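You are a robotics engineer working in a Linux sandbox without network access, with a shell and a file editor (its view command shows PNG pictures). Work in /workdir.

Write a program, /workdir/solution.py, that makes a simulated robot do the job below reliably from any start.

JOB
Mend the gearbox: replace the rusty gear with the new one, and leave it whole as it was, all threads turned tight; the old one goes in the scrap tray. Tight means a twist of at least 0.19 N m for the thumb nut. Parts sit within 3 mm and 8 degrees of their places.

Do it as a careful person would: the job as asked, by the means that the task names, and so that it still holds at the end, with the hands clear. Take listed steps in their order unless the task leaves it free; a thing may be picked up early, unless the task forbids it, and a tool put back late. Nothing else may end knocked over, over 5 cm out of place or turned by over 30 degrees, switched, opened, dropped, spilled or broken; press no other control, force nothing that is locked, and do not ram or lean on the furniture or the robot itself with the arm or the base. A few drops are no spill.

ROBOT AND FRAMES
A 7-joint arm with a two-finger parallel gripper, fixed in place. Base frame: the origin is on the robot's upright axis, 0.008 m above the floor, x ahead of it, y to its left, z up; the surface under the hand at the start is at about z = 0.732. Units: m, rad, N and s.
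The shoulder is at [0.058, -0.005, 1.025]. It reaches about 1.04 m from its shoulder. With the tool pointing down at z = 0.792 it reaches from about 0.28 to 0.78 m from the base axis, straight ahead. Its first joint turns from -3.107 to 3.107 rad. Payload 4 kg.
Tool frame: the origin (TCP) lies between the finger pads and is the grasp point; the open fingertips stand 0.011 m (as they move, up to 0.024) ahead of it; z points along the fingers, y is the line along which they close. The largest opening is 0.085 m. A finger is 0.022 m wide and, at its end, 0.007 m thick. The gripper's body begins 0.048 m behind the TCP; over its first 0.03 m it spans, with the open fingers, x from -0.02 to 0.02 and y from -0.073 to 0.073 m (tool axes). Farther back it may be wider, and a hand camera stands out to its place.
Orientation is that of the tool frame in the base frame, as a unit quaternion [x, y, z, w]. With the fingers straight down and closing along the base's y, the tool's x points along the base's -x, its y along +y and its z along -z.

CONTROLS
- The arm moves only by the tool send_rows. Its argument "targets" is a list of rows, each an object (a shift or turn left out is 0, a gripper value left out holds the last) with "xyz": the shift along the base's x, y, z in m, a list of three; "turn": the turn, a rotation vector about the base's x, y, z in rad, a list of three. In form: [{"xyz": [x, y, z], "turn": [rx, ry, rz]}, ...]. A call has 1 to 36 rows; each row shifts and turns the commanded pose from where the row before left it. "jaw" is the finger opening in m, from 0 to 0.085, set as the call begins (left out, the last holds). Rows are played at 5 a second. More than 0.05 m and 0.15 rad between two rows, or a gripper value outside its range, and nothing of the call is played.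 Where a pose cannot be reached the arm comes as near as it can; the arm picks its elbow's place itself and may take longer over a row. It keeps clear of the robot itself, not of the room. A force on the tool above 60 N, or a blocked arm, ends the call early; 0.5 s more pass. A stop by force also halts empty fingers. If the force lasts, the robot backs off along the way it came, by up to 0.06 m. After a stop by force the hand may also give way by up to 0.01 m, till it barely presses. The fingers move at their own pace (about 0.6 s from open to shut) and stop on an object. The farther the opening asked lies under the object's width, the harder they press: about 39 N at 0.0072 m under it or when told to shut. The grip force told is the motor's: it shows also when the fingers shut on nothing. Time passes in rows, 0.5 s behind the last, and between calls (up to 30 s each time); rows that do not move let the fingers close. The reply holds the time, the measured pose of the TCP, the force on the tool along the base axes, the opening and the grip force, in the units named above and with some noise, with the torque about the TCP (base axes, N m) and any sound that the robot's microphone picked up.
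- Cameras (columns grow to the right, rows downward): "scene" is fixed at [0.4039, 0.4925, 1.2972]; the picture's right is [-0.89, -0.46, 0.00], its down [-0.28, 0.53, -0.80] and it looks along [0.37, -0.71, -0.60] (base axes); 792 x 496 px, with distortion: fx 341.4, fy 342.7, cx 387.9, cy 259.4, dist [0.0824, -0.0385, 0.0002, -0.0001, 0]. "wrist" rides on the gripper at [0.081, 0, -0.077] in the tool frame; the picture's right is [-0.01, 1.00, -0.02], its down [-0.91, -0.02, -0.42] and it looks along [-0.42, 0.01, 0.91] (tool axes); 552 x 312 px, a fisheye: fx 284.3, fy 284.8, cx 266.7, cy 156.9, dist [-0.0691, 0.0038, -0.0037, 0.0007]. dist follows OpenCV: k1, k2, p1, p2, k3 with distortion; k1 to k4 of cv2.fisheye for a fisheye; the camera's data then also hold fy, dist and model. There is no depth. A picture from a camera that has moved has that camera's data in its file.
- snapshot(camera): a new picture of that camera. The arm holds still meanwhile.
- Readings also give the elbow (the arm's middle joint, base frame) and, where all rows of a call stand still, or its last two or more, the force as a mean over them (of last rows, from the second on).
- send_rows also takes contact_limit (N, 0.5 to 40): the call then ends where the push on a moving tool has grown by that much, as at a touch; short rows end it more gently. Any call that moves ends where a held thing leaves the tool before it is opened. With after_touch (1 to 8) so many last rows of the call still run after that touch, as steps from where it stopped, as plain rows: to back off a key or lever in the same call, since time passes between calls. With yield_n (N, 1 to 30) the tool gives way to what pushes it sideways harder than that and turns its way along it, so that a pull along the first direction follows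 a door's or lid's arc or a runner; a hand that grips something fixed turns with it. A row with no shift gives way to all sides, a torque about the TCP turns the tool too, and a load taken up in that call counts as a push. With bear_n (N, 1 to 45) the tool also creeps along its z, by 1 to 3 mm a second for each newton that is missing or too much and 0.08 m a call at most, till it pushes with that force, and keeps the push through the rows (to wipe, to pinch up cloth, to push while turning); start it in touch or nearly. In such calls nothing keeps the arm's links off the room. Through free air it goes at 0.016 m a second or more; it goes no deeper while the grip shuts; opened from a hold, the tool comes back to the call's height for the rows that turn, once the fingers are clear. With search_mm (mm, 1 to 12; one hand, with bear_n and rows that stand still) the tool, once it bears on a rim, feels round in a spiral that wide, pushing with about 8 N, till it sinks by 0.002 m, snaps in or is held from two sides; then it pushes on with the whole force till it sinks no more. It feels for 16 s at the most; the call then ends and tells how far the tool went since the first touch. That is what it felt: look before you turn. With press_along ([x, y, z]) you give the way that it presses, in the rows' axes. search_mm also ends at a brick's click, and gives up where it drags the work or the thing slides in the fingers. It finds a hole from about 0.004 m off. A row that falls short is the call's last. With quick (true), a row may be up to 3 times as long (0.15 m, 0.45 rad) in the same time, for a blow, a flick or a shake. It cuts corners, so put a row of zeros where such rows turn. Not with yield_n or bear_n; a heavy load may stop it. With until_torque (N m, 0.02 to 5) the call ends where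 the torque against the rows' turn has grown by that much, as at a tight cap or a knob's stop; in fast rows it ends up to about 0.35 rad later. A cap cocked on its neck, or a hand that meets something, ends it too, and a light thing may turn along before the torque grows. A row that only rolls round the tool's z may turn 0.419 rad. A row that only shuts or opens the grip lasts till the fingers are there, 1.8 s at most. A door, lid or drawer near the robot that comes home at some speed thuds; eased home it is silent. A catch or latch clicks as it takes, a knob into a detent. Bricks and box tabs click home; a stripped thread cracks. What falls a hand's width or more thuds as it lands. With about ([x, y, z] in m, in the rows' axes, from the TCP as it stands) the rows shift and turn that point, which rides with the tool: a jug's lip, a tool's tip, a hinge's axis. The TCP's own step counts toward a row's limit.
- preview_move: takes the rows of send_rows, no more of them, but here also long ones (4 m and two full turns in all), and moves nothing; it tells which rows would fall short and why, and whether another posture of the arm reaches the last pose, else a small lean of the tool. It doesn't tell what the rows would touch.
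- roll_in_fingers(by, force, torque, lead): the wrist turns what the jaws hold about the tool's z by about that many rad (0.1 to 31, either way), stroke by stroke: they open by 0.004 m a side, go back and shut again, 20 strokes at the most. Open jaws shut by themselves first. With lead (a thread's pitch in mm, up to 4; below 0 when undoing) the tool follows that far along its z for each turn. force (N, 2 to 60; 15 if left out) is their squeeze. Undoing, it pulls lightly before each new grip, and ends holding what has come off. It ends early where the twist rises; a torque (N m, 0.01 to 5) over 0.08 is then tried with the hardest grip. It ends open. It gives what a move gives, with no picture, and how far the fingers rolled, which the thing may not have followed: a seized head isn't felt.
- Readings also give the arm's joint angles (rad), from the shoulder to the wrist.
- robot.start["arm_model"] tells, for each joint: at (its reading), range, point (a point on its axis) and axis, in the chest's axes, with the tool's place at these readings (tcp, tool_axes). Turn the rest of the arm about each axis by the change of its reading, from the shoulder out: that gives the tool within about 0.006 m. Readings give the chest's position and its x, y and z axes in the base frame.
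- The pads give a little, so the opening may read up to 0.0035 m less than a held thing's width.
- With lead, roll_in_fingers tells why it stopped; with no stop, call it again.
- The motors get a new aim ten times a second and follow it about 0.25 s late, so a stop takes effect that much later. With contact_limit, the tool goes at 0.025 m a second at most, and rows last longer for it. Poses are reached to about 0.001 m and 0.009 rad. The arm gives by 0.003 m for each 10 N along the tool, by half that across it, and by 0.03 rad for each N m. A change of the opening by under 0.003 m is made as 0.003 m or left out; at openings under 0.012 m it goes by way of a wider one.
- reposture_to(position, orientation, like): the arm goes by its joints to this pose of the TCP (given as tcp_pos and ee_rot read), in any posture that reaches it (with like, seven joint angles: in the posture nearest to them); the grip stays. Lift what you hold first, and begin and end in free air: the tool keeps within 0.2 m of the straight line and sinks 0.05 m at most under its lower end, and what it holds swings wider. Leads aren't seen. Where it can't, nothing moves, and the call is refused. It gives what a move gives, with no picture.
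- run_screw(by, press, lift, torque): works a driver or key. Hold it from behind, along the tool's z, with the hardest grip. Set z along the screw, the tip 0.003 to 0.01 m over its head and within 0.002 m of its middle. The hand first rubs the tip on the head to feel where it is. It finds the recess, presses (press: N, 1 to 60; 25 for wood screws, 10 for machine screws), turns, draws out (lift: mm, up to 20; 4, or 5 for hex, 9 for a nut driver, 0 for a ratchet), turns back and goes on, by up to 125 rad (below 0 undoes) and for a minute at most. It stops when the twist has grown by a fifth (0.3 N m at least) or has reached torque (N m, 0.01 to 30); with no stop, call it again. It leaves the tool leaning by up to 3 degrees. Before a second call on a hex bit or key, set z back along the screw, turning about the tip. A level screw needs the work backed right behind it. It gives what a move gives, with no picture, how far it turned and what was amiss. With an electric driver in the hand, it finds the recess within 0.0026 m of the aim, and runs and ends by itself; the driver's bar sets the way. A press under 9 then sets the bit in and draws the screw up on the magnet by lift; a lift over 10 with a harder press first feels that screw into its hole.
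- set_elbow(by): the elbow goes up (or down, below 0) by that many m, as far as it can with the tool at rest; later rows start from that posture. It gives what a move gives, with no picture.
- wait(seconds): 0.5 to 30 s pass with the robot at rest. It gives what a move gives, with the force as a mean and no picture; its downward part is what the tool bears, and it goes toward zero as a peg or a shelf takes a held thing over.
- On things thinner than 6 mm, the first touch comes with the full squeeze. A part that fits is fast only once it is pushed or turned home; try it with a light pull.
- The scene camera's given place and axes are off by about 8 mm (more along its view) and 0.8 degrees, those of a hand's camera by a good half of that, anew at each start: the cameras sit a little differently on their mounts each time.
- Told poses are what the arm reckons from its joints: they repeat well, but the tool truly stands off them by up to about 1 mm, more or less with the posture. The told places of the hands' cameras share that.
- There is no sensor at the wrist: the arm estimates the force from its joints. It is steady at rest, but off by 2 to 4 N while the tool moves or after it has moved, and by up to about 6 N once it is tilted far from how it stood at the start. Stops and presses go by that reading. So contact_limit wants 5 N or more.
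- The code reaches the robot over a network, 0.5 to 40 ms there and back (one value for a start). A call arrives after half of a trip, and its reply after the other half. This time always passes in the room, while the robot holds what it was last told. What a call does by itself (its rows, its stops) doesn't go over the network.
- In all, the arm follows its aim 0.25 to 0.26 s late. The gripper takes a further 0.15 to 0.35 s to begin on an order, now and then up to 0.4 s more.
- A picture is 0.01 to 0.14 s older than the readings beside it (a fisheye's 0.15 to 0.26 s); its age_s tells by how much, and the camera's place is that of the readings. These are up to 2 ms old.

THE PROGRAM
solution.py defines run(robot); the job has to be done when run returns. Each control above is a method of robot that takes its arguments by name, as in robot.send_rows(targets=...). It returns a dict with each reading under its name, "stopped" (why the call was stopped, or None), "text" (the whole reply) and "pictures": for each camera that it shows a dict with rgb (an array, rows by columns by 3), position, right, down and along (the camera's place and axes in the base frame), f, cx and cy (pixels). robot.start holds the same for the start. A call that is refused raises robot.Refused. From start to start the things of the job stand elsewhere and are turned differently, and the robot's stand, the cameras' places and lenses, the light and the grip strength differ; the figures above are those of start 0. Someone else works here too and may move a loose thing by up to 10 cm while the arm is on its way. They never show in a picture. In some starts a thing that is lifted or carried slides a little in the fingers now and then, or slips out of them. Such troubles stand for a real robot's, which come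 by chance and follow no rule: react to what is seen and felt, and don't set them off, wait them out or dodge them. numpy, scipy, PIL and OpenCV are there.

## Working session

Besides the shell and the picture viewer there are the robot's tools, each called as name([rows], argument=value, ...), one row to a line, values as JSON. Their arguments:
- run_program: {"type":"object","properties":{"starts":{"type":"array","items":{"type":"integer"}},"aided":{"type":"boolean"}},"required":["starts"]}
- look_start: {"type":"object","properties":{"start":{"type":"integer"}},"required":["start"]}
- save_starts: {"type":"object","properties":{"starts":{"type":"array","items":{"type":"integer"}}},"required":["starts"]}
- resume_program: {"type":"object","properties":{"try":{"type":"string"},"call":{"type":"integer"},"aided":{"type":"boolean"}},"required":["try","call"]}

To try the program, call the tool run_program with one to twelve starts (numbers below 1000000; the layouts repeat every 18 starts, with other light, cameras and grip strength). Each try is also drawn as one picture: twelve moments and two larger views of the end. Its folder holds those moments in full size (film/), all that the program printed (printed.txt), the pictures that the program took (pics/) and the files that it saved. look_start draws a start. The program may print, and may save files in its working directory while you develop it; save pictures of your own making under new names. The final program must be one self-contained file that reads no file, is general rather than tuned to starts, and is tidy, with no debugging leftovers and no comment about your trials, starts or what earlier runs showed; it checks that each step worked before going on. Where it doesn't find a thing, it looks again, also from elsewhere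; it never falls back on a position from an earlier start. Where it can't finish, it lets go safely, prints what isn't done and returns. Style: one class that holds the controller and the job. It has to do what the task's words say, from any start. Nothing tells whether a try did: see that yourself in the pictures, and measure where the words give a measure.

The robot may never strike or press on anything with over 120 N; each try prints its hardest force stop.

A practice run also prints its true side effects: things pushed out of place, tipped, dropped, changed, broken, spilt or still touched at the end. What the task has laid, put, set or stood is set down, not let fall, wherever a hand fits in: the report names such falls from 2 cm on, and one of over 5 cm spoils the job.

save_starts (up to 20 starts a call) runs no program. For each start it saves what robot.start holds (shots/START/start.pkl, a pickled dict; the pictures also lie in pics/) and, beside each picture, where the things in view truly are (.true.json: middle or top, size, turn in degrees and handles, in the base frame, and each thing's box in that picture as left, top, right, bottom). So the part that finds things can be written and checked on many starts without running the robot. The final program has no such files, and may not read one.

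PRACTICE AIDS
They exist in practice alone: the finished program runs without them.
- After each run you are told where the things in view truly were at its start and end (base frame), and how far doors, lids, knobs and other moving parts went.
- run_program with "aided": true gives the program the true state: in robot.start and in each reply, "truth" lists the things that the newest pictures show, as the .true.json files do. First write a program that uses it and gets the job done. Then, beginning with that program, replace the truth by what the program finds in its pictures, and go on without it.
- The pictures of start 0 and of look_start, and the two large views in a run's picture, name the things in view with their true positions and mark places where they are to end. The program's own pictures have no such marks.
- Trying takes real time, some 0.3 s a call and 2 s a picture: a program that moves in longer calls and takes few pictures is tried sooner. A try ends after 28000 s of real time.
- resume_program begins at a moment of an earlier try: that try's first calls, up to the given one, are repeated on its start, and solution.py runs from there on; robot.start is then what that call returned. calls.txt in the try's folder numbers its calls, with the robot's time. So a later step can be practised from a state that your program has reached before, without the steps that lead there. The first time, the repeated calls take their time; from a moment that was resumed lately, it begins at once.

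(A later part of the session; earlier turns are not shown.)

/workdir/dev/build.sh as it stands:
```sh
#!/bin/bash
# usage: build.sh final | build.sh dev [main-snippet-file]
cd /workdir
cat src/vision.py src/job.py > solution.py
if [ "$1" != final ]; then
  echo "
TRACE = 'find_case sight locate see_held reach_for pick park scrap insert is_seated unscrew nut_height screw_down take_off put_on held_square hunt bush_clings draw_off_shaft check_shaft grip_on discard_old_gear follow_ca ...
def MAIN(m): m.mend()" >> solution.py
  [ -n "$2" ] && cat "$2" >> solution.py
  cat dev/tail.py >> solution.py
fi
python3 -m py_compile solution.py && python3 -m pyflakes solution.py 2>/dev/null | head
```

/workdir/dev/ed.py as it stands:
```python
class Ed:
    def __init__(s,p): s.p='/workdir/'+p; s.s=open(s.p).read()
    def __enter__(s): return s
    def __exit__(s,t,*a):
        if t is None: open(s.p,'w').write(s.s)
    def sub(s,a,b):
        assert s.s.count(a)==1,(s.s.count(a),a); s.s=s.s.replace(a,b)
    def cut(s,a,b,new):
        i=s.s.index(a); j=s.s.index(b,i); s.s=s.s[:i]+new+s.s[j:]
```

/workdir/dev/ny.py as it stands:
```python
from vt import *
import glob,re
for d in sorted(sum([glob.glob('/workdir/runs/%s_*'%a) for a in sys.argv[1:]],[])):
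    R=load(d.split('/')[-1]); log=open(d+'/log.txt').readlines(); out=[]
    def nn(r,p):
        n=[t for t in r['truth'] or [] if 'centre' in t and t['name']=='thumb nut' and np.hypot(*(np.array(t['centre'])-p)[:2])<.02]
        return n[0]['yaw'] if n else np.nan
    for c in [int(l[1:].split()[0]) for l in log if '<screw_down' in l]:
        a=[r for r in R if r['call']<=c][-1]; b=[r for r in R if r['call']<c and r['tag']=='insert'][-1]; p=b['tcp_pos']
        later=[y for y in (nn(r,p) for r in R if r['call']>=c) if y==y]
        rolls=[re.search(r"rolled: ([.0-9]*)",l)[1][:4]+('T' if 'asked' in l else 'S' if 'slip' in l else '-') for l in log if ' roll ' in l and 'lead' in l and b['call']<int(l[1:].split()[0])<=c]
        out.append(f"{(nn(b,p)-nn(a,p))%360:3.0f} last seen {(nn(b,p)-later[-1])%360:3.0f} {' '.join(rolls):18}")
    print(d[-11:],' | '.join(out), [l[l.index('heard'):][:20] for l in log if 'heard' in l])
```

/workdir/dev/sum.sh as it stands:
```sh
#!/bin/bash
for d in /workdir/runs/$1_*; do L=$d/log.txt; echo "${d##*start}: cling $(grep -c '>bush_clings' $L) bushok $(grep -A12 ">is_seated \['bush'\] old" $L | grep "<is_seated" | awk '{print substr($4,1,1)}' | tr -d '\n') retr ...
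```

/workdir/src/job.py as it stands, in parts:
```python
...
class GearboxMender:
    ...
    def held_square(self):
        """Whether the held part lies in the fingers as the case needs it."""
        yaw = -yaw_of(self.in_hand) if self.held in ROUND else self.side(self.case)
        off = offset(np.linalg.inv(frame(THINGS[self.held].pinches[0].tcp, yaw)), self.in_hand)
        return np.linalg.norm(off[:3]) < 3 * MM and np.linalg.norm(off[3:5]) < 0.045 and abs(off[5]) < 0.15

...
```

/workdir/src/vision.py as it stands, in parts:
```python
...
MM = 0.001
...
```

run_program(starts=[133,134,135,136,137,138,139,140,141,142,143,144], aided=true)

```text
start 133: the program ran to its end; ended at 883 s after 335 calls; force stops 0; side effects: none; picture: runs/049_start133/film.png
truly, at the start (base frame, m): gear case middle [0.61, -0.047, 0.777], turned -88.0 degrees; gear middle [0.79, 0.196, 0.755], turned 145.0 degrees; drive pinion middle [0.609, 0.009, 0.786], turned -88.0 degrees; drive slider middle [0.612, -0.112, 0.773], turned -88.0 degrees; gear case cover middle [0.61, -0.042, 0.798], turned -88.0 degrees; thumb nut middle [0.559, -0.009, 0.8], turned -88.0 degrees; thumb nut middle [0.662, -0.086, 0.8], turned -88.0 degrees; scrap tray top [0.686, -0.253, 0.75], turned -125.0 degrees; gear board middle [0.656, 0.298, 0.755], turned -128.0 degrees
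truly, at the end (base frame, m): gear case middle [0.61, -0.047, 0.777], turned -88.0 degrees; drive pinion middle [0.609, 0.009, 0.786], turned -88.0 degrees; drive slider middle [0.612, -0.112, 0.773], turned -88.0 degrees; slider wiper middle [0.612, -0.114, 0.781], turned -88.0 degrees; gear case cover middle [0.61, -0.042, 0.798], turned -89.0 degrees; thumb nut middle [0.559, -0.009, 0.8], turned 0.0 degrees; thumb nut middle [0.661, -0.086, 0.8], turned 100.0 degrees; rusty gear middle [0.687, -0.253, 0.759], turned -106.0 degrees; scrap tray top [0.686, -0.253, 0.75], turned -125.0 degrees; scrap tray middle [0.686, -0.253, 0.759], turned -125.0 degrees; gearbox leaflet middle [0.926, 0.015, 0.879], turned -97.0 degrees; gear board middle [0.656, 0.298, 0.755], turned -128.0 degrees
The gearbox is mended.
sim 883.0 real 1792 calls 335

start 134: the program ran to its end; ended at 921 s after 344 calls; force stops 0; side effects: none; picture: runs/049_start134/film.png
truly, at the start (base frame, m): gear case middle [0.66, 0.015, 0.771], turned -137.0 degrees; gear middle [0.794, 0.255, 0.759], turned 37.0 degrees; drive pinion middle [0.702, 0.054, 0.78], turned -137.0 degrees; drive slider middle [0.613, -0.029, 0.768], turned -137.0 degrees; gear case cover middle [0.664, 0.019, 0.792], turned -137.0 degrees; thumb nut middle [0.655, 0.079, 0.794], turned -137.0 degrees; thumb nut middle [0.665, -0.049, 0.794], turned -137.0 degrees; scrap tray top [0.746, -0.215, 0.745], turned -111.0 degrees; gear board middle [0.71, 0.322, 0.749], turned -83.0 degrees
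truly, at the end (base frame, m): gear case middle [0.66, 0.015, 0.771], turned -137.0 degrees; drive pinion middle [0.702, 0.054, 0.78], turned -137.0 degrees; drive slider middle [0.613, -0.029, 0.768], turned -137.0 degrees; slider wiper middle [0.612, -0.03, 0.775], turned -137.0 degrees; gear case cover middle [0.664, 0.019, 0.792], turned -137.0 degrees; thumb nut middle [0.655, 0.079, 0.794], turned 54.0 degrees; thumb nut middle [0.665, -0.048, 0.794], turned 49.0 degrees; rusty gear middle [0.739, -0.213, 0.754], turned -163.0 degrees; scrap tray top [0.746, -0.215, 0.745], turned -111.0 degrees; scrap tray middle [0.746, -0.215, 0.753], turned -111.0 degrees; gearbox leaflet middle [0.962, 0.035, 0.874], turned -99.0 degrees; gear board middle [0.71, 0.322, 0.749], turned -83.0 degrees
The gearbox is mended.
sim 921.4 real 1872 calls 344

start 135: the program ran to its end; ended at 881 s after 314 calls; force stops 0; side effects: none; picture: runs/049_start135/film.png
truly, at the start (base frame, m): gear case middle [0.603, 0.05, 0.766], turned -36.0 degrees; gear middle [0.696, 0.294, 0.754], turned -52.0 degrees; drive pinion middle [0.557, 0.083, 0.775], turned -36.0 degrees; drive slider middle [0.655, 0.011, 0.763], turned -36.0 degrees; gear case cover middle [0.599, 0.053, 0.787], turned -36.0 degrees; thumb nut middle [0.541, 0.033, 0.789], turned -36.0 degrees; thumb nut middle [0.665, 0.066, 0.789], turned -36.0 degrees; scrap tray top [0.646, -0.202, 0.74], turned -82.0 degrees; scrap tray middle [0.646, -0.202, 0.748], turned -82.0 degrees; green work t-shirt middle [0.759, -0.435, 0.795], its own corners (two of the hem, then the upper outer ends) [[0.798, -0.353, 0.742], [0.778, -0.392, 0.742], [0.718, -0.358, 0.759], [0.736, -0.353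, 0.742]], the middle of its top edge [0.75, -0.453, 0.837], 10% lying open; small laundry basket middle [0.754, -0.442, 0.781], turned -93.0 degrees
truly, at the end (base frame, m): gear case middle [0.603, 0.049, 0.766], turned -36.0 degrees; drive pinion middle [0.557, 0.082, 0.775], turned -36.0 degrees; drive slider middle [0.655, 0.011, 0.763], turned -37.0 degrees; slider wiper middle [0.657, 0.01, 0.77], turned -36.0 degrees; gear case cover middle [0.599, 0.052, 0.787], turned -36.0 degrees; thumb nut middle [0.541, 0.032, 0.789], turned 151.0 degrees; thumb nut middle [0.665, 0.066, 0.789], turned 156.0 degrees; rusty gear middle [0.646, -0.202, 0.749], turned -55.0 degrees; scrap tray top [0.646, -0.202, 0.74], turned -82.0 degrees; gearbox leaflet middle [0.927, -0.008, 0.868], turned -80.0 degrees; scrap tray middle [0.646, -0.202, 0.748], turned -82.0 degrees; gear board middle [0.659, 0.333, 0.744], turned -88.0 degrees
The gearbox is mended.
sim 880.5 real 1859 calls 314

start 136: the program ran to its end; ended at 830 s after 303 calls; force stops 0; side effects: none; picture: runs/049_start136/film.png
truly, at the start (base frame, m): gear case middle [0.554, 0.098, 0.77], turned -91.0 degrees; gear middle [0.593, 0.32, 0.757], turned 92.0 degrees; drive pinion middle [0.555, 0.155, 0.779], turned -91.0 degrees; drive slider middle [0.553, 0.033, 0.766], turned -91.0 degrees; slider wiper middle [0.553, 0.031, 0.774], turned -91.0 degrees; gear case cover middle [0.554, 0.103, 0.791], turned -91.0 degrees; thumb nut middle [0.505, 0.139, 0.793], turned -91.0 degrees; thumb nut middle [0.603, 0.057, 0.793], turned -91.0 degrees; scrap tray top [0.684, -0.105, 0.743], turned -39.0 degrees; scrap tray middle [0.684, -0.105, 0.752], turned -39.0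 degrees
truly, at the end (base frame, m): gear case middle [0.554, 0.098, 0.77], turned -91.0 degrees; drive pinion middle [0.555, 0.155, 0.779], turned -91.0 degrees; drive slider middle [0.553, 0.033, 0.766], turned -91.0 degrees; slider wiper middle [0.553, 0.031, 0.774], turned -91.0 degrees; gear case cover middle [0.554, 0.102, 0.791], turned -91.0 degrees; thumb nut middle [0.504, 0.139, 0.793], turned 95.0 degrees; thumb nut middle [0.603, 0.057, 0.793], turned 94.0 degrees; rusty gear middle [0.684, -0.106, 0.752], turned -116.0 degrees; scrap tray top [0.684, -0.105, 0.743], turned -39.0 degrees; scrap tray middle [0.684, -0.105, 0.752], turned -39.0 degrees; gearbox leaflet middle [0.873, 0.19, 0.872], turned -83.0 degrees; gear board middle [0.589, 0.411, 0.748], turned -84.0 degrees
The gearbox is mended.
sim 829.8 real 1672 calls 303

start 137: the program ran to its end; ended at 992 s after 359 calls; force stops 0; side effects: none; picture: runs/049_start137/film.png
truly, at the start (base frame, m): gear case middle [0.679, 0.107, 0.769], turned -104.0 degrees; gear middle [0.739, 0.332, 0.757], turned 54.0 degrees; drive pinion middle [0.693, 0.162, 0.778], turned -104.0 degrees; drive slider middle [0.664, 0.044, 0.766], turned -104.0 degrees; gear case cover middle [0.68, 0.112, 0.79], turned -104.0 degrees; thumb nut middle [0.64, 0.158, 0.792], turned -104.0 degrees; thumb nut middle [0.718, 0.056, 0.792], turned -104.0 degrees; scrap tray top [0.68, -0.14, 0.743], turned -86.0 degrees
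truly, at the end (base frame, m): gear case middle [0.679, 0.107, 0.769], turned -104.0 degrees; drive pinion middle [0.692, 0.162, 0.778], turned -100.0 degrees; drive slider middle [0.664, 0.044, 0.766], turned -104.0 degrees; slider wiper middle [0.663, 0.042, 0.773], turned -104.0 degrees; gear case cover middle [0.68, 0.112, 0.79], turned -104.0 degrees; thumb nut middle [0.64, 0.158, 0.792], turned 88.0 degrees; thumb nut middle [0.718, 0.056, 0.792], turned 80.0 degrees; rusty gear middle [0.681, -0.14, 0.752], turned -130.0 degrees; scrap tray top [0.68, -0.14, 0.743], turned -86.0 degrees; scrap tray middle [0.68, -0.14, 0.751], turned -86.0 degrees; gearbox leaflet middle [0.932, 0.109, 0.871], turned -97.0 degrees; gear board middle [0.726, 0.426, 0.747], turned -96.0 degrees
The gearbox is mended.
sim 991.5 real 2007 calls 359

start 138: the program ran to its end; ended at 1537 s after 549 calls; force stops 0; side effects: none; picture: runs/049_start138/film.png
truly, at the start (base frame, m): gear case middle [0.669, 0.258, 0.763], turned -144.0 degrees; gear middle [0.703, 0.494, 0.75], turned -126.0 degrees; drive pinion middle [0.715, 0.292, 0.772], turned -144.0 degrees; drive slider middle [0.616, 0.22, 0.759], turned -144.0 degrees; slider wiper middle [0.614, 0.219, 0.766], turned -144.0 degrees; gear case cover middle [0.673, 0.261, 0.784], turned -144.0 degrees; thumb nut middle [0.672, 0.322, 0.786], turned -144.0 degrees; thumb nut middle [0.666, 0.194, 0.786], turned -144.0 degrees; scrap tray top [0.762, -0.015, 0.736], turned -41.0 degrees
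truly, at the end (base frame, m): gear case middle [0.669, 0.258, 0.763], turned -144.0 degrees; drive pinion middle [0.715, 0.292, 0.772], turned -143.0 degrees; drive slider middle [0.616, 0.221, 0.759], turned -144.0 degrees; slider wiper middle [0.615, 0.219, 0.766], turned -144.0 degrees; gear case cover middle [0.673, 0.262, 0.784], turned -144.0 degrees; thumb nut middle [0.672, 0.322, 0.786], turned 168.0 degrees; thumb nut middle [0.666, 0.195, 0.786], turned 77.0 degrees; rusty gear middle [0.762, -0.015, 0.745], turned -174.0 degrees; scrap tray top [0.762, -0.015, 0.736], turned -41.0 degrees; scrap tray middle [0.762, -0.015, 0.745], turned -41.0 degrees; gearbox leaflet middle [0.954, 0.29, 0.865], turned -78.0 degrees; gear board middle [0.655, 0.515, 0.741], turned -101.0 degrees
the second nut slipped out of the fingers
the second nut slipped out of the fingers
the rod slipped out of the fingers
the first nut slipped out of the fingers
The gearbox is mended.
sim 1537.3 real 2666 calls 549

start 139: the program ran to its end; ended at 890 s after 345 calls; force stops 0; side effects: none; picture: runs/049_start139/film.png
truly, at the start (base frame, m): gear case middle [0.575, 0.135, 0.776], turned -132.0 degrees; gear middle [0.73, 0.437, 0.763], turned 157.0 degrees; drive pinion middle [0.613, 0.177, 0.785], turned -132.0 degrees; drive slider middle [0.532, 0.086, 0.772], turned -132.0 degrees; slider wiper middle [0.531, 0.085, 0.78], turned -132.0 degrees; gear case cover middle [0.579, 0.139, 0.797], turned -132.0 degrees; thumb nut middle [0.565, 0.198, 0.799], turned -132.0 degrees; thumb nut middle [0.586, 0.072, 0.799], turned -132.0 degrees; scrap tray top [0.707, -0.13, 0.749], turned -103.0 degrees
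truly, at the end (base frame, m): gear case middle [0.575, 0.135, 0.776], turned -131.0 degrees; drive pinion middle [0.613, 0.178, 0.785], turned -131.0 degrees; drive slider middle [0.533, 0.087, 0.772], turned -132.0 degrees; gear case cover middle [0.578, 0.139, 0.797], turned -132.0 degrees; thumb nut middle [0.564, 0.198, 0.799], turned 57.0 degrees; thumb nut middle [0.586, 0.072, 0.799], turned 58.0 degrees; rusty gear middle [0.709, -0.13, 0.758], turned -165.0 degrees; scrap tray top [0.707, -0.13, 0.749], turned -103.0 degrees; scrap tray middle [0.707, -0.13, 0.758], turned -103.0 degrees; gearbox leaflet middle [0.958, 0.076, 0.878], turned -110.0 degrees; gear board middle [0.726, 0.42, 0.754], turned -103.0 degrees
The gearbox is mended.
sim 890.0 real 1732 calls 345

start 140: the program ran to its end; ended at 1090 s after 399 calls; force stops 0; side effects: none; picture: runs/049_start140/film.png
truly, at the start (base frame, m): gear case middle [0.54, 0.076, 0.771], turned -155.0 degrees; gear middle [0.696, 0.326, 0.759], turned 111.0 degrees; drive pinion middle [0.592, 0.1, 0.78], turned -155.0 degrees; drive slider middle [0.481, 0.048, 0.768], turned -155.0 degrees; slider wiper middle [0.479, 0.047, 0.775], turned -155.0 degrees; gear case cover middle [0.545, 0.078, 0.792], turned -155.0 degrees; thumb nut middle [0.556, 0.138, 0.794], turned -155.0 degrees; thumb nut middle [0.525, 0.013, 0.794], turned -155.0 degrees; scrap tray top [0.689, -0.135, 0.745], turned -93.0 degrees; gear board middle [0.618, 0.388, 0.749], turned -91.0 degrees
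truly, at the end (base frame, m): gear case middle [0.54, 0.076, 0.771], turned -155.0 degrees; drive pinion middle [0.591, 0.1, 0.78], turned -155.0 degrees; drive slider middle [0.481, 0.048, 0.768], turned -155.0 degrees; slider wiper middle [0.479, 0.047, 0.775], turned -155.0 degrees; gear case cover middle [0.545, 0.078, 0.792], turned -155.0 degrees; thumb nut middle [0.555, 0.138, 0.794], turned 28.0 degrees; thumb nut middle [0.525, 0.014, 0.794], turned -61.0 degrees; rusty gear middle [0.69, -0.134, 0.754], turned 175.0 degrees; scrap tray top [0.689, -0.135, 0.745], turned -93.0 degrees; scrap tray middle [0.689, -0.135, 0.753], turned -93.0 degrees; gearbox leaflet middle [0.879, 0.127, 0.874], turned -83.0 degrees; gear board middle [0.618, 0.388, 0.749], turned -91.0 degrees
the second nut slipped out of the fingers
the rod slipped out of the fingers
The gearbox is mended.
sim 1089.5 real 2283 calls 399

start 141: the program ran to its end; ended at 921 s after 334 calls; force stops 0; side effects: none; picture: runs/049_start141/film.png
truly, at the start (base frame, m): gear case middle [0.626, 0.031, 0.766], turned -107.0 degrees; gear middle [0.812, 0.276, 0.754], turned 117.0 degrees; drive pinion middle [0.643, 0.085, 0.775], turned -107.0 degrees; drive slider middle [0.608, -0.032, 0.763], turned -107.0 degrees; slider wiper middle [0.607, -0.034, 0.77], turned -107.0 degrees; gear case cover middle [0.628, 0.035, 0.787], turned -107.0 degrees; thumb nut middle [0.59, 0.083, 0.789], turned -107.0 degrees; thumb nut middle [0.663, -0.022, 0.789], turned -107.0 degrees; scrap tray top [0.731, -0.246, 0.74], turned -95.0 degrees; scrap tray middle [0.731, -0.246, 0.748], turned -95.0 degrees; green work t-shirt middle [0.812, -0.472, 0.795],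 its own corners (two of the hem, then the upper outer ends) [[0.855, -0.392, 0.742], [0.834, -0.43, 0.742], [0.776, -0.393, 0.759], [0.793, -0.389, 0.742]], the middle of its top edge [0.803, -0.489, 0.837], 10% lying open
truly, at the end (base frame, m): gear case middle [0.626, 0.031, 0.766], turned -107.0 degrees; drive pinion middle [0.642, 0.085, 0.775], turned -107.0 degrees; drive slider middle [0.608, -0.031, 0.763], turned -107.0 degrees; slider wiper middle [0.607, -0.033, 0.77], turned -107.0 degrees; gear case cover middle [0.627, 0.036, 0.787], turned -107.0 degrees; thumb nut middle [0.59, 0.083, 0.789], turned 86.0 degrees; thumb nut middle [0.663, -0.022, 0.789], turned 83.0 degrees; rusty gear middle [0.727, -0.244, 0.749], turned -134.0 degrees; scrap tray top [0.731, -0.246, 0.74], turned -95.0 degrees; scrap tray middle [0.731, -0.246, 0.748], turned -95.0 degrees; gear board middle [0.786, 0.289, 0.744], turned -112.0 degrees; gearbox leaflet middle [1.023, 0.087, 0.868], turned -90.0 degrees
The gearbox is mended.
sim 920.8 real 1967 calls 334

start 142: the program ran to its end; ended at 1009 s after 340 calls; force stops 0; side effects: none; picture: runs/049_start142/film.png
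truly, at the start (base frame, m): gear case middle [0.685, 0.185, 0.767], turned -100.0 degrees; gear middle [0.706, 0.469, 0.75], turned -147.0 degrees; drive pinion middle [0.695, 0.24, 0.776], turned -100.0 degrees; drive slider middle [0.674, 0.12, 0.763], turned -100.0 degrees; gear case cover middle [0.686, 0.189, 0.788], turned -100.0 degrees; thumb nut middle [0.643, 0.232, 0.79], turned -100.0 degrees; thumb nut middle [0.728, 0.137, 0.79], turned -100.0 degrees; scrap tray top [0.668, -0.094, 0.74], turned -57.0 degrees; gear board middle [0.594, 0.452, 0.745], turned -68.0 degrees
truly, at the end (base frame, m): gear case middle [0.685, 0.184, 0.767], turned -99.0 degrees; drive pinion middle [0.694, 0.24, 0.776], turned -100.0 degrees; drive slider middle [0.674, 0.121, 0.763], turned -100.0 degrees; slider wiper middle [0.674, 0.119, 0.77], turned -100.0 degrees; gear case cover middle [0.686, 0.189, 0.788], turned -99.0 degrees; thumb nut middle [0.642, 0.232, 0.79], turned 88.0 degrees; thumb nut middle [0.728, 0.137, 0.79], turned -11.0 degrees; rusty gear middle [0.668, -0.095, 0.749], turned -129.0 degrees; scrap tray top [0.668, -0.094, 0.74], turned -57.0 degrees; scrap tray middle [0.668, -0.094, 0.749], turned -57.0 degrees; gearbox leaflet middle [0.912, 0.262, 0.869], turned -82.0 degrees; gear board middle [0.594, 0.452, 0.745], turned -68.0 degrees
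the cover slipped out of the fingers
The gearbox is mended.
sim 1008.6 real 2097 calls 340

start 143: the program ran to its end; ended at 954 s after 336 calls; force stops 0; side effects: none; picture: runs/049_start143/film.png
truly, at the start (base frame, m): gear case middle [0.69, 0.044, 0.779], turned -48.0 degrees; gear middle [0.755, 0.297, 0.766], turned 152.0 degrees; drive pinion middle [0.651, 0.085, 0.788], turned -48.0 degrees; drive slider middle [0.734, -0.004, 0.775], turned -48.0 degrees; gear case cover middle [0.686, 0.047, 0.8], turned -48.0 degrees; thumb nut middle [0.626, 0.039, 0.802], turned -48.0 degrees; thumb nut middle [0.754, 0.048, 0.802], turned -48.0 degrees; scrap tray top [0.741, -0.189, 0.752], turned -115.0 degrees; scrap tray middle [0.741, -0.189, 0.761], turned -115.0 degrees
truly, at the end (base frame, m): gear case middle [0.69, 0.044, 0.779], turned -48.0 degrees; drive pinion middle [0.652, 0.085, 0.788], turned -48.0 degrees; drive slider middle [0.734, -0.004, 0.775], turned -48.0 degrees; slider wiper middle [0.735, -0.006, 0.783], turned -48.0 degrees; gear case cover middle [0.687, 0.048, 0.8], turned -48.0 degrees; thumb nut middle [0.626, 0.039, 0.802], turned 144.0 degrees; thumb nut middle [0.754, 0.048, 0.802], turned 144.0 degrees; rusty gear middle [0.739, -0.189, 0.761], turned -63.0 degrees; scrap tray top [0.741, -0.189, 0.752], turned -115.0 degrees; scrap tray middle [0.741, -0.189, 0.761], turned -115.0 degrees; gearbox leaflet middle [0.996, 0.171, 0.881], turned -94.0 degrees; gear board middle [0.761, 0.379, 0.757], turned -91.0 degrees
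The gearbox is mended.
sim 954.2 real 2037 calls 336

start 144: the program ran to its end; ended at 968 s after 355 calls; force stops 0; side effects: none; picture: runs/049_start144/film.png
truly, at the start (base frame, m): gear case middle [0.559, 0.04, 0.763], turned -94.0 degrees; gear middle [0.644, 0.304, 0.75], turned 126.0 degrees; drive pinion middle [0.563, 0.097, 0.772], turned -94.0 degrees; drive slider middle [0.554, -0.025, 0.76], turned -94.0 degrees; slider wiper middle [0.554, -0.027, 0.767], turned -94.0 degrees; gear case cover middle [0.559, 0.045, 0.784], turned -94.0 degrees; thumb nut middle [0.512, 0.084, 0.786], turned -94.0 degrees; thumb nut middle [0.605, -0.003, 0.786], turned -94.0 degrees; scrap tray top [0.555, -0.165, 0.736], turned -88.0 degrees; scrap tray middle [0.555, -0.165, 0.745], turned -88.0 degrees; gearbox leaflet middle [0.817, 0.033, 0.865], turned -101.0 degrees; green work t-shirt middle [0.672, -0.378, 0.792], its own corners (two of the hem, then the upper outer ends) [[0.709, -0.295, 0.739], [0.69, -0.335, 0.739], [0.63, -0.302, 0.755], [0.647, -0.297, 0.739]], the middle of its top edge [0.664, -0.396, 0.834], 10% lying open; small laundry basket middle [0.668, -0.385, 0.777], turned -92.0 degrees
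truly, at the end (base frame, m): gear case middle [0.558, 0.04, 0.763], turned -94.0 degrees; drive pinion middle [0.563, 0.097, 0.772], turned -94.0 degrees; drive slider middle [0.554, -0.025, 0.76], turned -94.0 degrees; slider wiper middle [0.553, -0.027, 0.767], turned -94.0 degrees; gear case cover middle [0.559, 0.044, 0.784], turned -94.0 degrees; thumb nut middle [0.512, 0.084, 0.786], turned 7.0 degrees; thumb nut middle [0.605, -0.004, 0.786], turned 79.0 degrees; rusty gear middle [0.555, -0.164, 0.745], turned -121.0 degrees; scrap tray top [0.555, -0.165, 0.736], turned -88.0 degrees; gearbox leaflet middle [0.817, 0.033, 0.865], turned -101.0 degrees; scrap tray middle [0.555, -0.165, 0.745], turned -88.0 degrees; green work t-shirt middle [0.672, -0.378, 0.792], its own corners (two of the hem, then the upper outer ends) [[0.709, -0.295, 0.739], [0.69, -0.335, 0.739], [0.63, -0.302, 0.755], [0.647, -0.297, 0.739]], the middle of its top edge [0.664, -0.396, 0.834], 10% lying open; small laundry basket middle [0.668, -0.385, 0.777], turned -92.0 degrees; gear board middle [0.56, 0.378, 0.741], turned -88.0 degrees
the second nut slipped out of the fingers
The gearbox is mended.
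sim 968.4 real 1991 calls 355
```

```bash
cd /workdir/dev; python3 ny.py 049; ./sum.sh 049; grep -n '<take_off\|<put_on\|<discard\|<pick False\|!take\|!put\|HUNT\|<held_square False\|<insert False\|<screw_down F' ../runs/049_start138/log.txt | cut -c1-130 | sed 's/  */ /g' | head -70
```

```text
49_start133  28 last seen  27 2.89T              |  23 last seen  23 3.36T              []
49_start134  23 last seen  23 3.36T              |  24 last seen  24 3.36T              []
49_start135  23 last seen  23 7.92T              |  23 last seen  23 7.95T              []
49_start136  24 last seen  24 7.92T              |  26 last seen  26 7.76T              []
49_start137  22 last seen  22 3.36T              |  24 last seen  24 4.62T              []
49_start138  36 last seen  35 7.95T              |  25 last seen  25 7.85T              []
49_start139  23 last seen  23 2.88T              |  23 last seen  23 0.01T              []
49_start140  30 last seen  29 8.20T              |  26 last seen  26 7.92T              []
49_start141  27 last seen  26 8.20T              |  25 last seen  25 3.36T              []
49_start142  24 last seen  24 12.5T              |  24 last seen  24 7.94T              []
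49_start143  23 last seen  23 8.02T              |  20 last seen  20 3.28T              []
49_start144  28 last seen  27 12.4T              |  23 last seen  23 7.74T              []
133: cling 2 bushok T retry 1 hunt 0 notsq 1 search 0 mesh 0 liftF 0 seatF 0 tight T T 
134: cling 3 bushok T retry 1 hunt 0 notsq 1 search 1 mesh 0 liftF 1 seatF 0 tight T T 
135: cling 7 bushok T retry 0 hunt 0 notsq 0 search 0 mesh 0 liftF 0 seatF 0 tight T T 
136: cling 1 bushok T retry 0 hunt 0 notsq 0 search 0 mesh 0 liftF 0 seatF 0 tight T T 
137: cling 2 bushok T retry 2 hunt 0 notsq 2 search 0 mesh 1 liftF 0 seatF 1 tight T T 
138: cling 1 bushok T retry 11 hunt 10 notsq 5 search 0 mesh 0 liftF 0 seatF 0 tight T T 
139: cling 5 bushok T retry 1 hunt 0 notsq 1 search 0 mesh 0 liftF 1 seatF 0 tight T T 
140: cling 6 bushok T retry 4 hunt 2 notsq 2 search 3 mesh 0 liftF 2 seatF 0 tight T T 
141: cling 5 bushok T retry 1 hunt 0 notsq 1 search 0 mesh 0 liftF 0 seatF 0 tight T T 
142: cling 3 bushok T retry 2 hunt 1 notsq 1 search 1 mesh 0 liftF 0 seatF 0 tight T T 
143: cling 1 bushok T retry 1 hunt 0 notsq 1 search 3 mesh 0 liftF 0 seatF 0 tight T T 
144: cling 1 bushok T retry 3 hunt 1 notsq 2 search 0 mesh 0 liftF 0 seatF 0 tight T T 
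96:[59 187] <take_off True
138:[86 308] !take_off InterruptedError('the second nut slipped out of the fingers')
158:[97 334] HUNT second nut 0.84 [713.5, 171.8, 744.4] tilt 91 [([0.582, 0.353, 0.74], 0), ([0.714, 0.172, 0.745], 90)]
166:[103 354] HUNT second nut 0.7 [713.6, 171.8, 744.4] tilt 90 [([0.582, 0.353, 0.74], 0), ([0.714, 0.172, 0.745], 90)]
189:[114 390] !take_off InterruptedError('the second nut slipped out of the fingers')
212:[127 425] HUNT second nut 0.9 [450.7, 253.8, 738.8] tilt 180 [([0.582, 0.353, 0.74], 0), ([0.514, 0.3, 0.818], 10)]
220:[133 444] HUNT second nut 0.84 [451.1, 253.8, 739.3] tilt 180 [([0.582, 0.353, 0.74], 0), ([0.514, 0.3, 0.818], 10)]
248:[145 477] <take_off False
271:[158 508] HUNT second nut 0.73 [482.0, 327.8, 743.8] tilt 91 [([0.582, 0.353, 0.74], 0), ([0.482, 0.327, 0.745], 90)]
310:[171 538] <take_off True
347:[186 571] <take_off True
366:[193 586] !take_off InterruptedError('the rod slipped out of the fingers')
386:[204 610] HUNT rod 0.85 [679.3, 149.3, 735.9] tilt 0 [([0.678, 0.149, 0.736], 180)]
394:[210 631] HUNT rod 0.79 [679.2, 149.4, 735.3] tilt 0 [([0.678, 0.149, 0.736], 180)]
414:[215 655] <pick False
415:[215 655] <take_off False
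435:[226 679] HUNT rod 0.81 [679.0, 149.4, 735.4] tilt 0 [([0.678, 0.149, 0.736], 180)]
484:[239 717] <take_off True
580:[259 760] <discard_old_gear True
594:[261 764] <put_on True
596:[261 764] <put_on True
632:[269 789] <held_square False
645:[275 801] <put_on False
707:[290 841] <held_square False
708:[290 841] <insert False
721:[296 853] <put_on False
783:[311 892] <held_square False
784:[311 892] <insert False
797:[317 904] <put_on False
883:[339 952] <put_on True
959:[356 992] <put_on True
1011:[371 1023] <put_on True
1039:[380 1038] !put_on InterruptedError('the first nut slipped out of the fingers')
1059:[391 1062] HUNT first nut 0.86 [543.6, 368.7, 739.2] tilt 180 [([0.543, 0.368, 0.74], 180), ([0.484, 0.318, 0.74], 0)]
1075:[397 1080] <held_square False
1090:[404 1096] <put_on False
1113:[417 1131] HUNT first nut 0.75 [528.0, 121.9, 744.8] tilt 90 [([0.528, 0.122, 0.745], 90), ([0.484, 0.318, 0.74], 0)]
1129:[423 1151] <held_square False
1143:[429 1164] <put_on False
1272:[491 1363] <put_on True
1390:[547 1534] <put_on True
```

```bash
cd /workdir/dev; sed -n '596,883p' ../runs/049_start138/log.txt | grep 'in hand\|PLAN\|<held_sq\|<insert\|<put_on\|search' | cut -c1-150 | sed 's/  */ /g'; echo; grep -B12 '<is_seated False' ../runs/049_start137/log.txt | cut -c1-150 | sed 's/  */ /g'; grep 'in hand\|PLAN\|<held_sq\|<insert\|<put_on\|search' ../runs/049_start137/log.txt | cut -c1-150 | sed 's/  */ /g' | sed -n '8,40p'
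```

```text
[261 764] <put_on True
[261 764] PLAN new gear 38 roll 0.29 tilt 0.3 pinch [-3.0, 0.0, -22.0]
[263 772] PLAN new gear 38 roll 0.29 tilt 0.3 pinch [-3.0, 0.0, -22.0]
[269 789] <held_square False
[271 794] in hand [-0.3, 0.6, -3.5, -0.1, -17.5, 0.3]
[275 801] <put_on False
[280 812] PLAN new gear 38 roll 0.3 tilt 0.0 pinch [-0.0, 0.0, -20.0]
[282 819] PLAN new gear 38 roll 0.3 tilt 0.0 pinch [-0.0, 0.0, -20.0]
[288 836] <held_square True
[290 841] in hand [2.7, 0.6, 1.6, 0.0, -0.1, 0.3]
[290 841] <held_square False
[290 841] <insert False
[292 845] in hand [1.7, 0.8, 1.6, 0.0, -0.2, 0.2]
[296 853] <put_on False
[301 863] PLAN new gear 38 roll 0.21 tilt 0.0 pinch [-0.0, -0.0, -20.0]
[303 871] PLAN new gear 38 roll 0.21 tilt 0.0 pinch [-0.0, 0.0, -20.0]
[309 888] <held_square True
[311 892] in hand [2.4, 0.7, 1.6, 0.0, -0.1, 0.5]
[311 892] <held_square False
[311 892] <insert False
[313 896] in hand [1.7, 0.7, 1.7, 0.0, -0.2, 0.7]
[317 904] <put_on False
[322 914] PLAN new gear 38 roll 0.23 tilt 0.0 pinch [-0.0, 0.0, -20.0]
[324 921] PLAN new gear 38 roll 0.23 tilt 0.0 pinch [-0.0, 0.0, -20.0]
[330 938] <held_square True
[332 942] in hand [1.4, 0.7, 1.5, 0.0, -0.2, 0.5]
[332 942] <held_square True
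[334 944] in hand [1.3, 0.7, 1.6, 0.0, -0.2, 0.3]
[334 944] <held_square True
[336 949] <insert True
[339 952] <put_on True

[139 402] <sight True
[139 402] <discard_old_gear True
[139 402] >check_shaft [] 
[140 406] send 17 {'jaw': 0.085} p [679.9, 147.5, 841.6] aimerr [-0.2, 0.6, -0.3] f [-0.1, -0.4, -1.0] tz -0.01 w 0.0852 j3,7 -0.333 1.314 
[141 406] snap 31
[141 406] >is_seated ['washer'] 
[141 406] fit OPEN 1 q 0.95 d [0.7, 0.8, -0.7, -0.0, -0.0, -0.1] at [678.7, 106.8, 737.2]
[141 406] fit WASHER 1 q 1.0 d [0.0, -0.3, 0.7, 0.1, 0.0, 0.0] at [683.1, 126.3, 753.9]
[141 406] <is_seated True
[141 406] >is_seated ['bush'] 
[141 406] fit OPEN 1 q 0.95 d [0.7, 0.8, -0.7, -0.0, -0.0, -0.1] at [678.7, 106.8, 737.2]
[141 406] fit BUSH 1 q 0.8 d [-0.1, 0.2, -0.7, -0.2, 0.2, 0.0] at [683.6, 126.3, 755.5]
[141 406] <is_seated False
[143 412] <put_on True
[143 412] <put_on True
[143 412] PLAN new gear 38 roll -2.65 tilt 0.18 pinch [-0.0, -0.0, -21.0]
[145 420] PLAN new gear 38 roll -2.66 tilt 0.18 pinch [-0.0, 0.0, -21.0]
[154 448] <held_square False
[156 453] in hand [-1.3, 0.4, 0.7, -0.0, 10.7, -0.8]
[160 461] <put_on False
[165 471] PLAN new gear 38 roll -2.43 tilt 0.0 pinch [-0.0, -0.0, -20.0]
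[167 482] PLAN new gear 38 roll -2.4 tilt 0.0 pinch [-0.0, -0.0, -20.0]
[173 500] <held_square True
[175 507] in hand [-0.8, 0.1, 1.4, -0.0, -0.0, -0.4]
[175 507] <held_square True
[177 510] in hand [0.1, -0.3, 1.5, -0.0, -0.1, -0.7]
[177 510] <held_square True
[181 523] <insert True
[184 526] <put_on True
[184 526] PLAN rod 44 roll 1.13 tilt 0.0 pinch [-0.0, 0.0, -21.0]
[186 535] PLAN rod 44 roll 1.13 tilt 0.0 pinch [-0.0, 0.0, -21.0]
[192 553] <held_square True
[194 557] in hand [-0.3, 0.3, -0.6, 0.0, -0.1, 0.2]
[194 557] <held_square True
[196 559] in hand [-0.2, 0.0, -0.7, 0.1, -0.0, 0.2]
[196 559] <held_square True
[198 564] <insert True
[201 567] <put_on True
[201 567] PLAN cover 48 roll 1.18 tilt 0.0 pinch [0.0, -0.0, -19.5]
[203 572] PLAN cover 48 roll 1.18 tilt 0.0 pinch [0.0, -0.0, -19.5]
[209 587] <held_square True
[211 591] in hand [0.9, -0.2, -4.8, -0.1, -4.3, 0.1]
[211 591] <held_square False
[211 591] <insert False
[213 596] in hand [1.0, 0.1, -5.1, -0.1, -4.4, 0.1]
[217 603] <put_on False
```

```bash
cd /workdir/dev; python3 - <<'E'
from ed import Ed
with Ed('src/job.py') as e:
    e.sub("return np.linalg.norm(off[:3]) < 3 * MM and np.linalg.norm(off[3:5]) < 0.045", "return abs(off[:3]).max() < 3 * MM and np.linalg.norm(off[3:5]) < 0.045")
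E
cd ..; dev/build.sh dev
```

```text
(no output)
```

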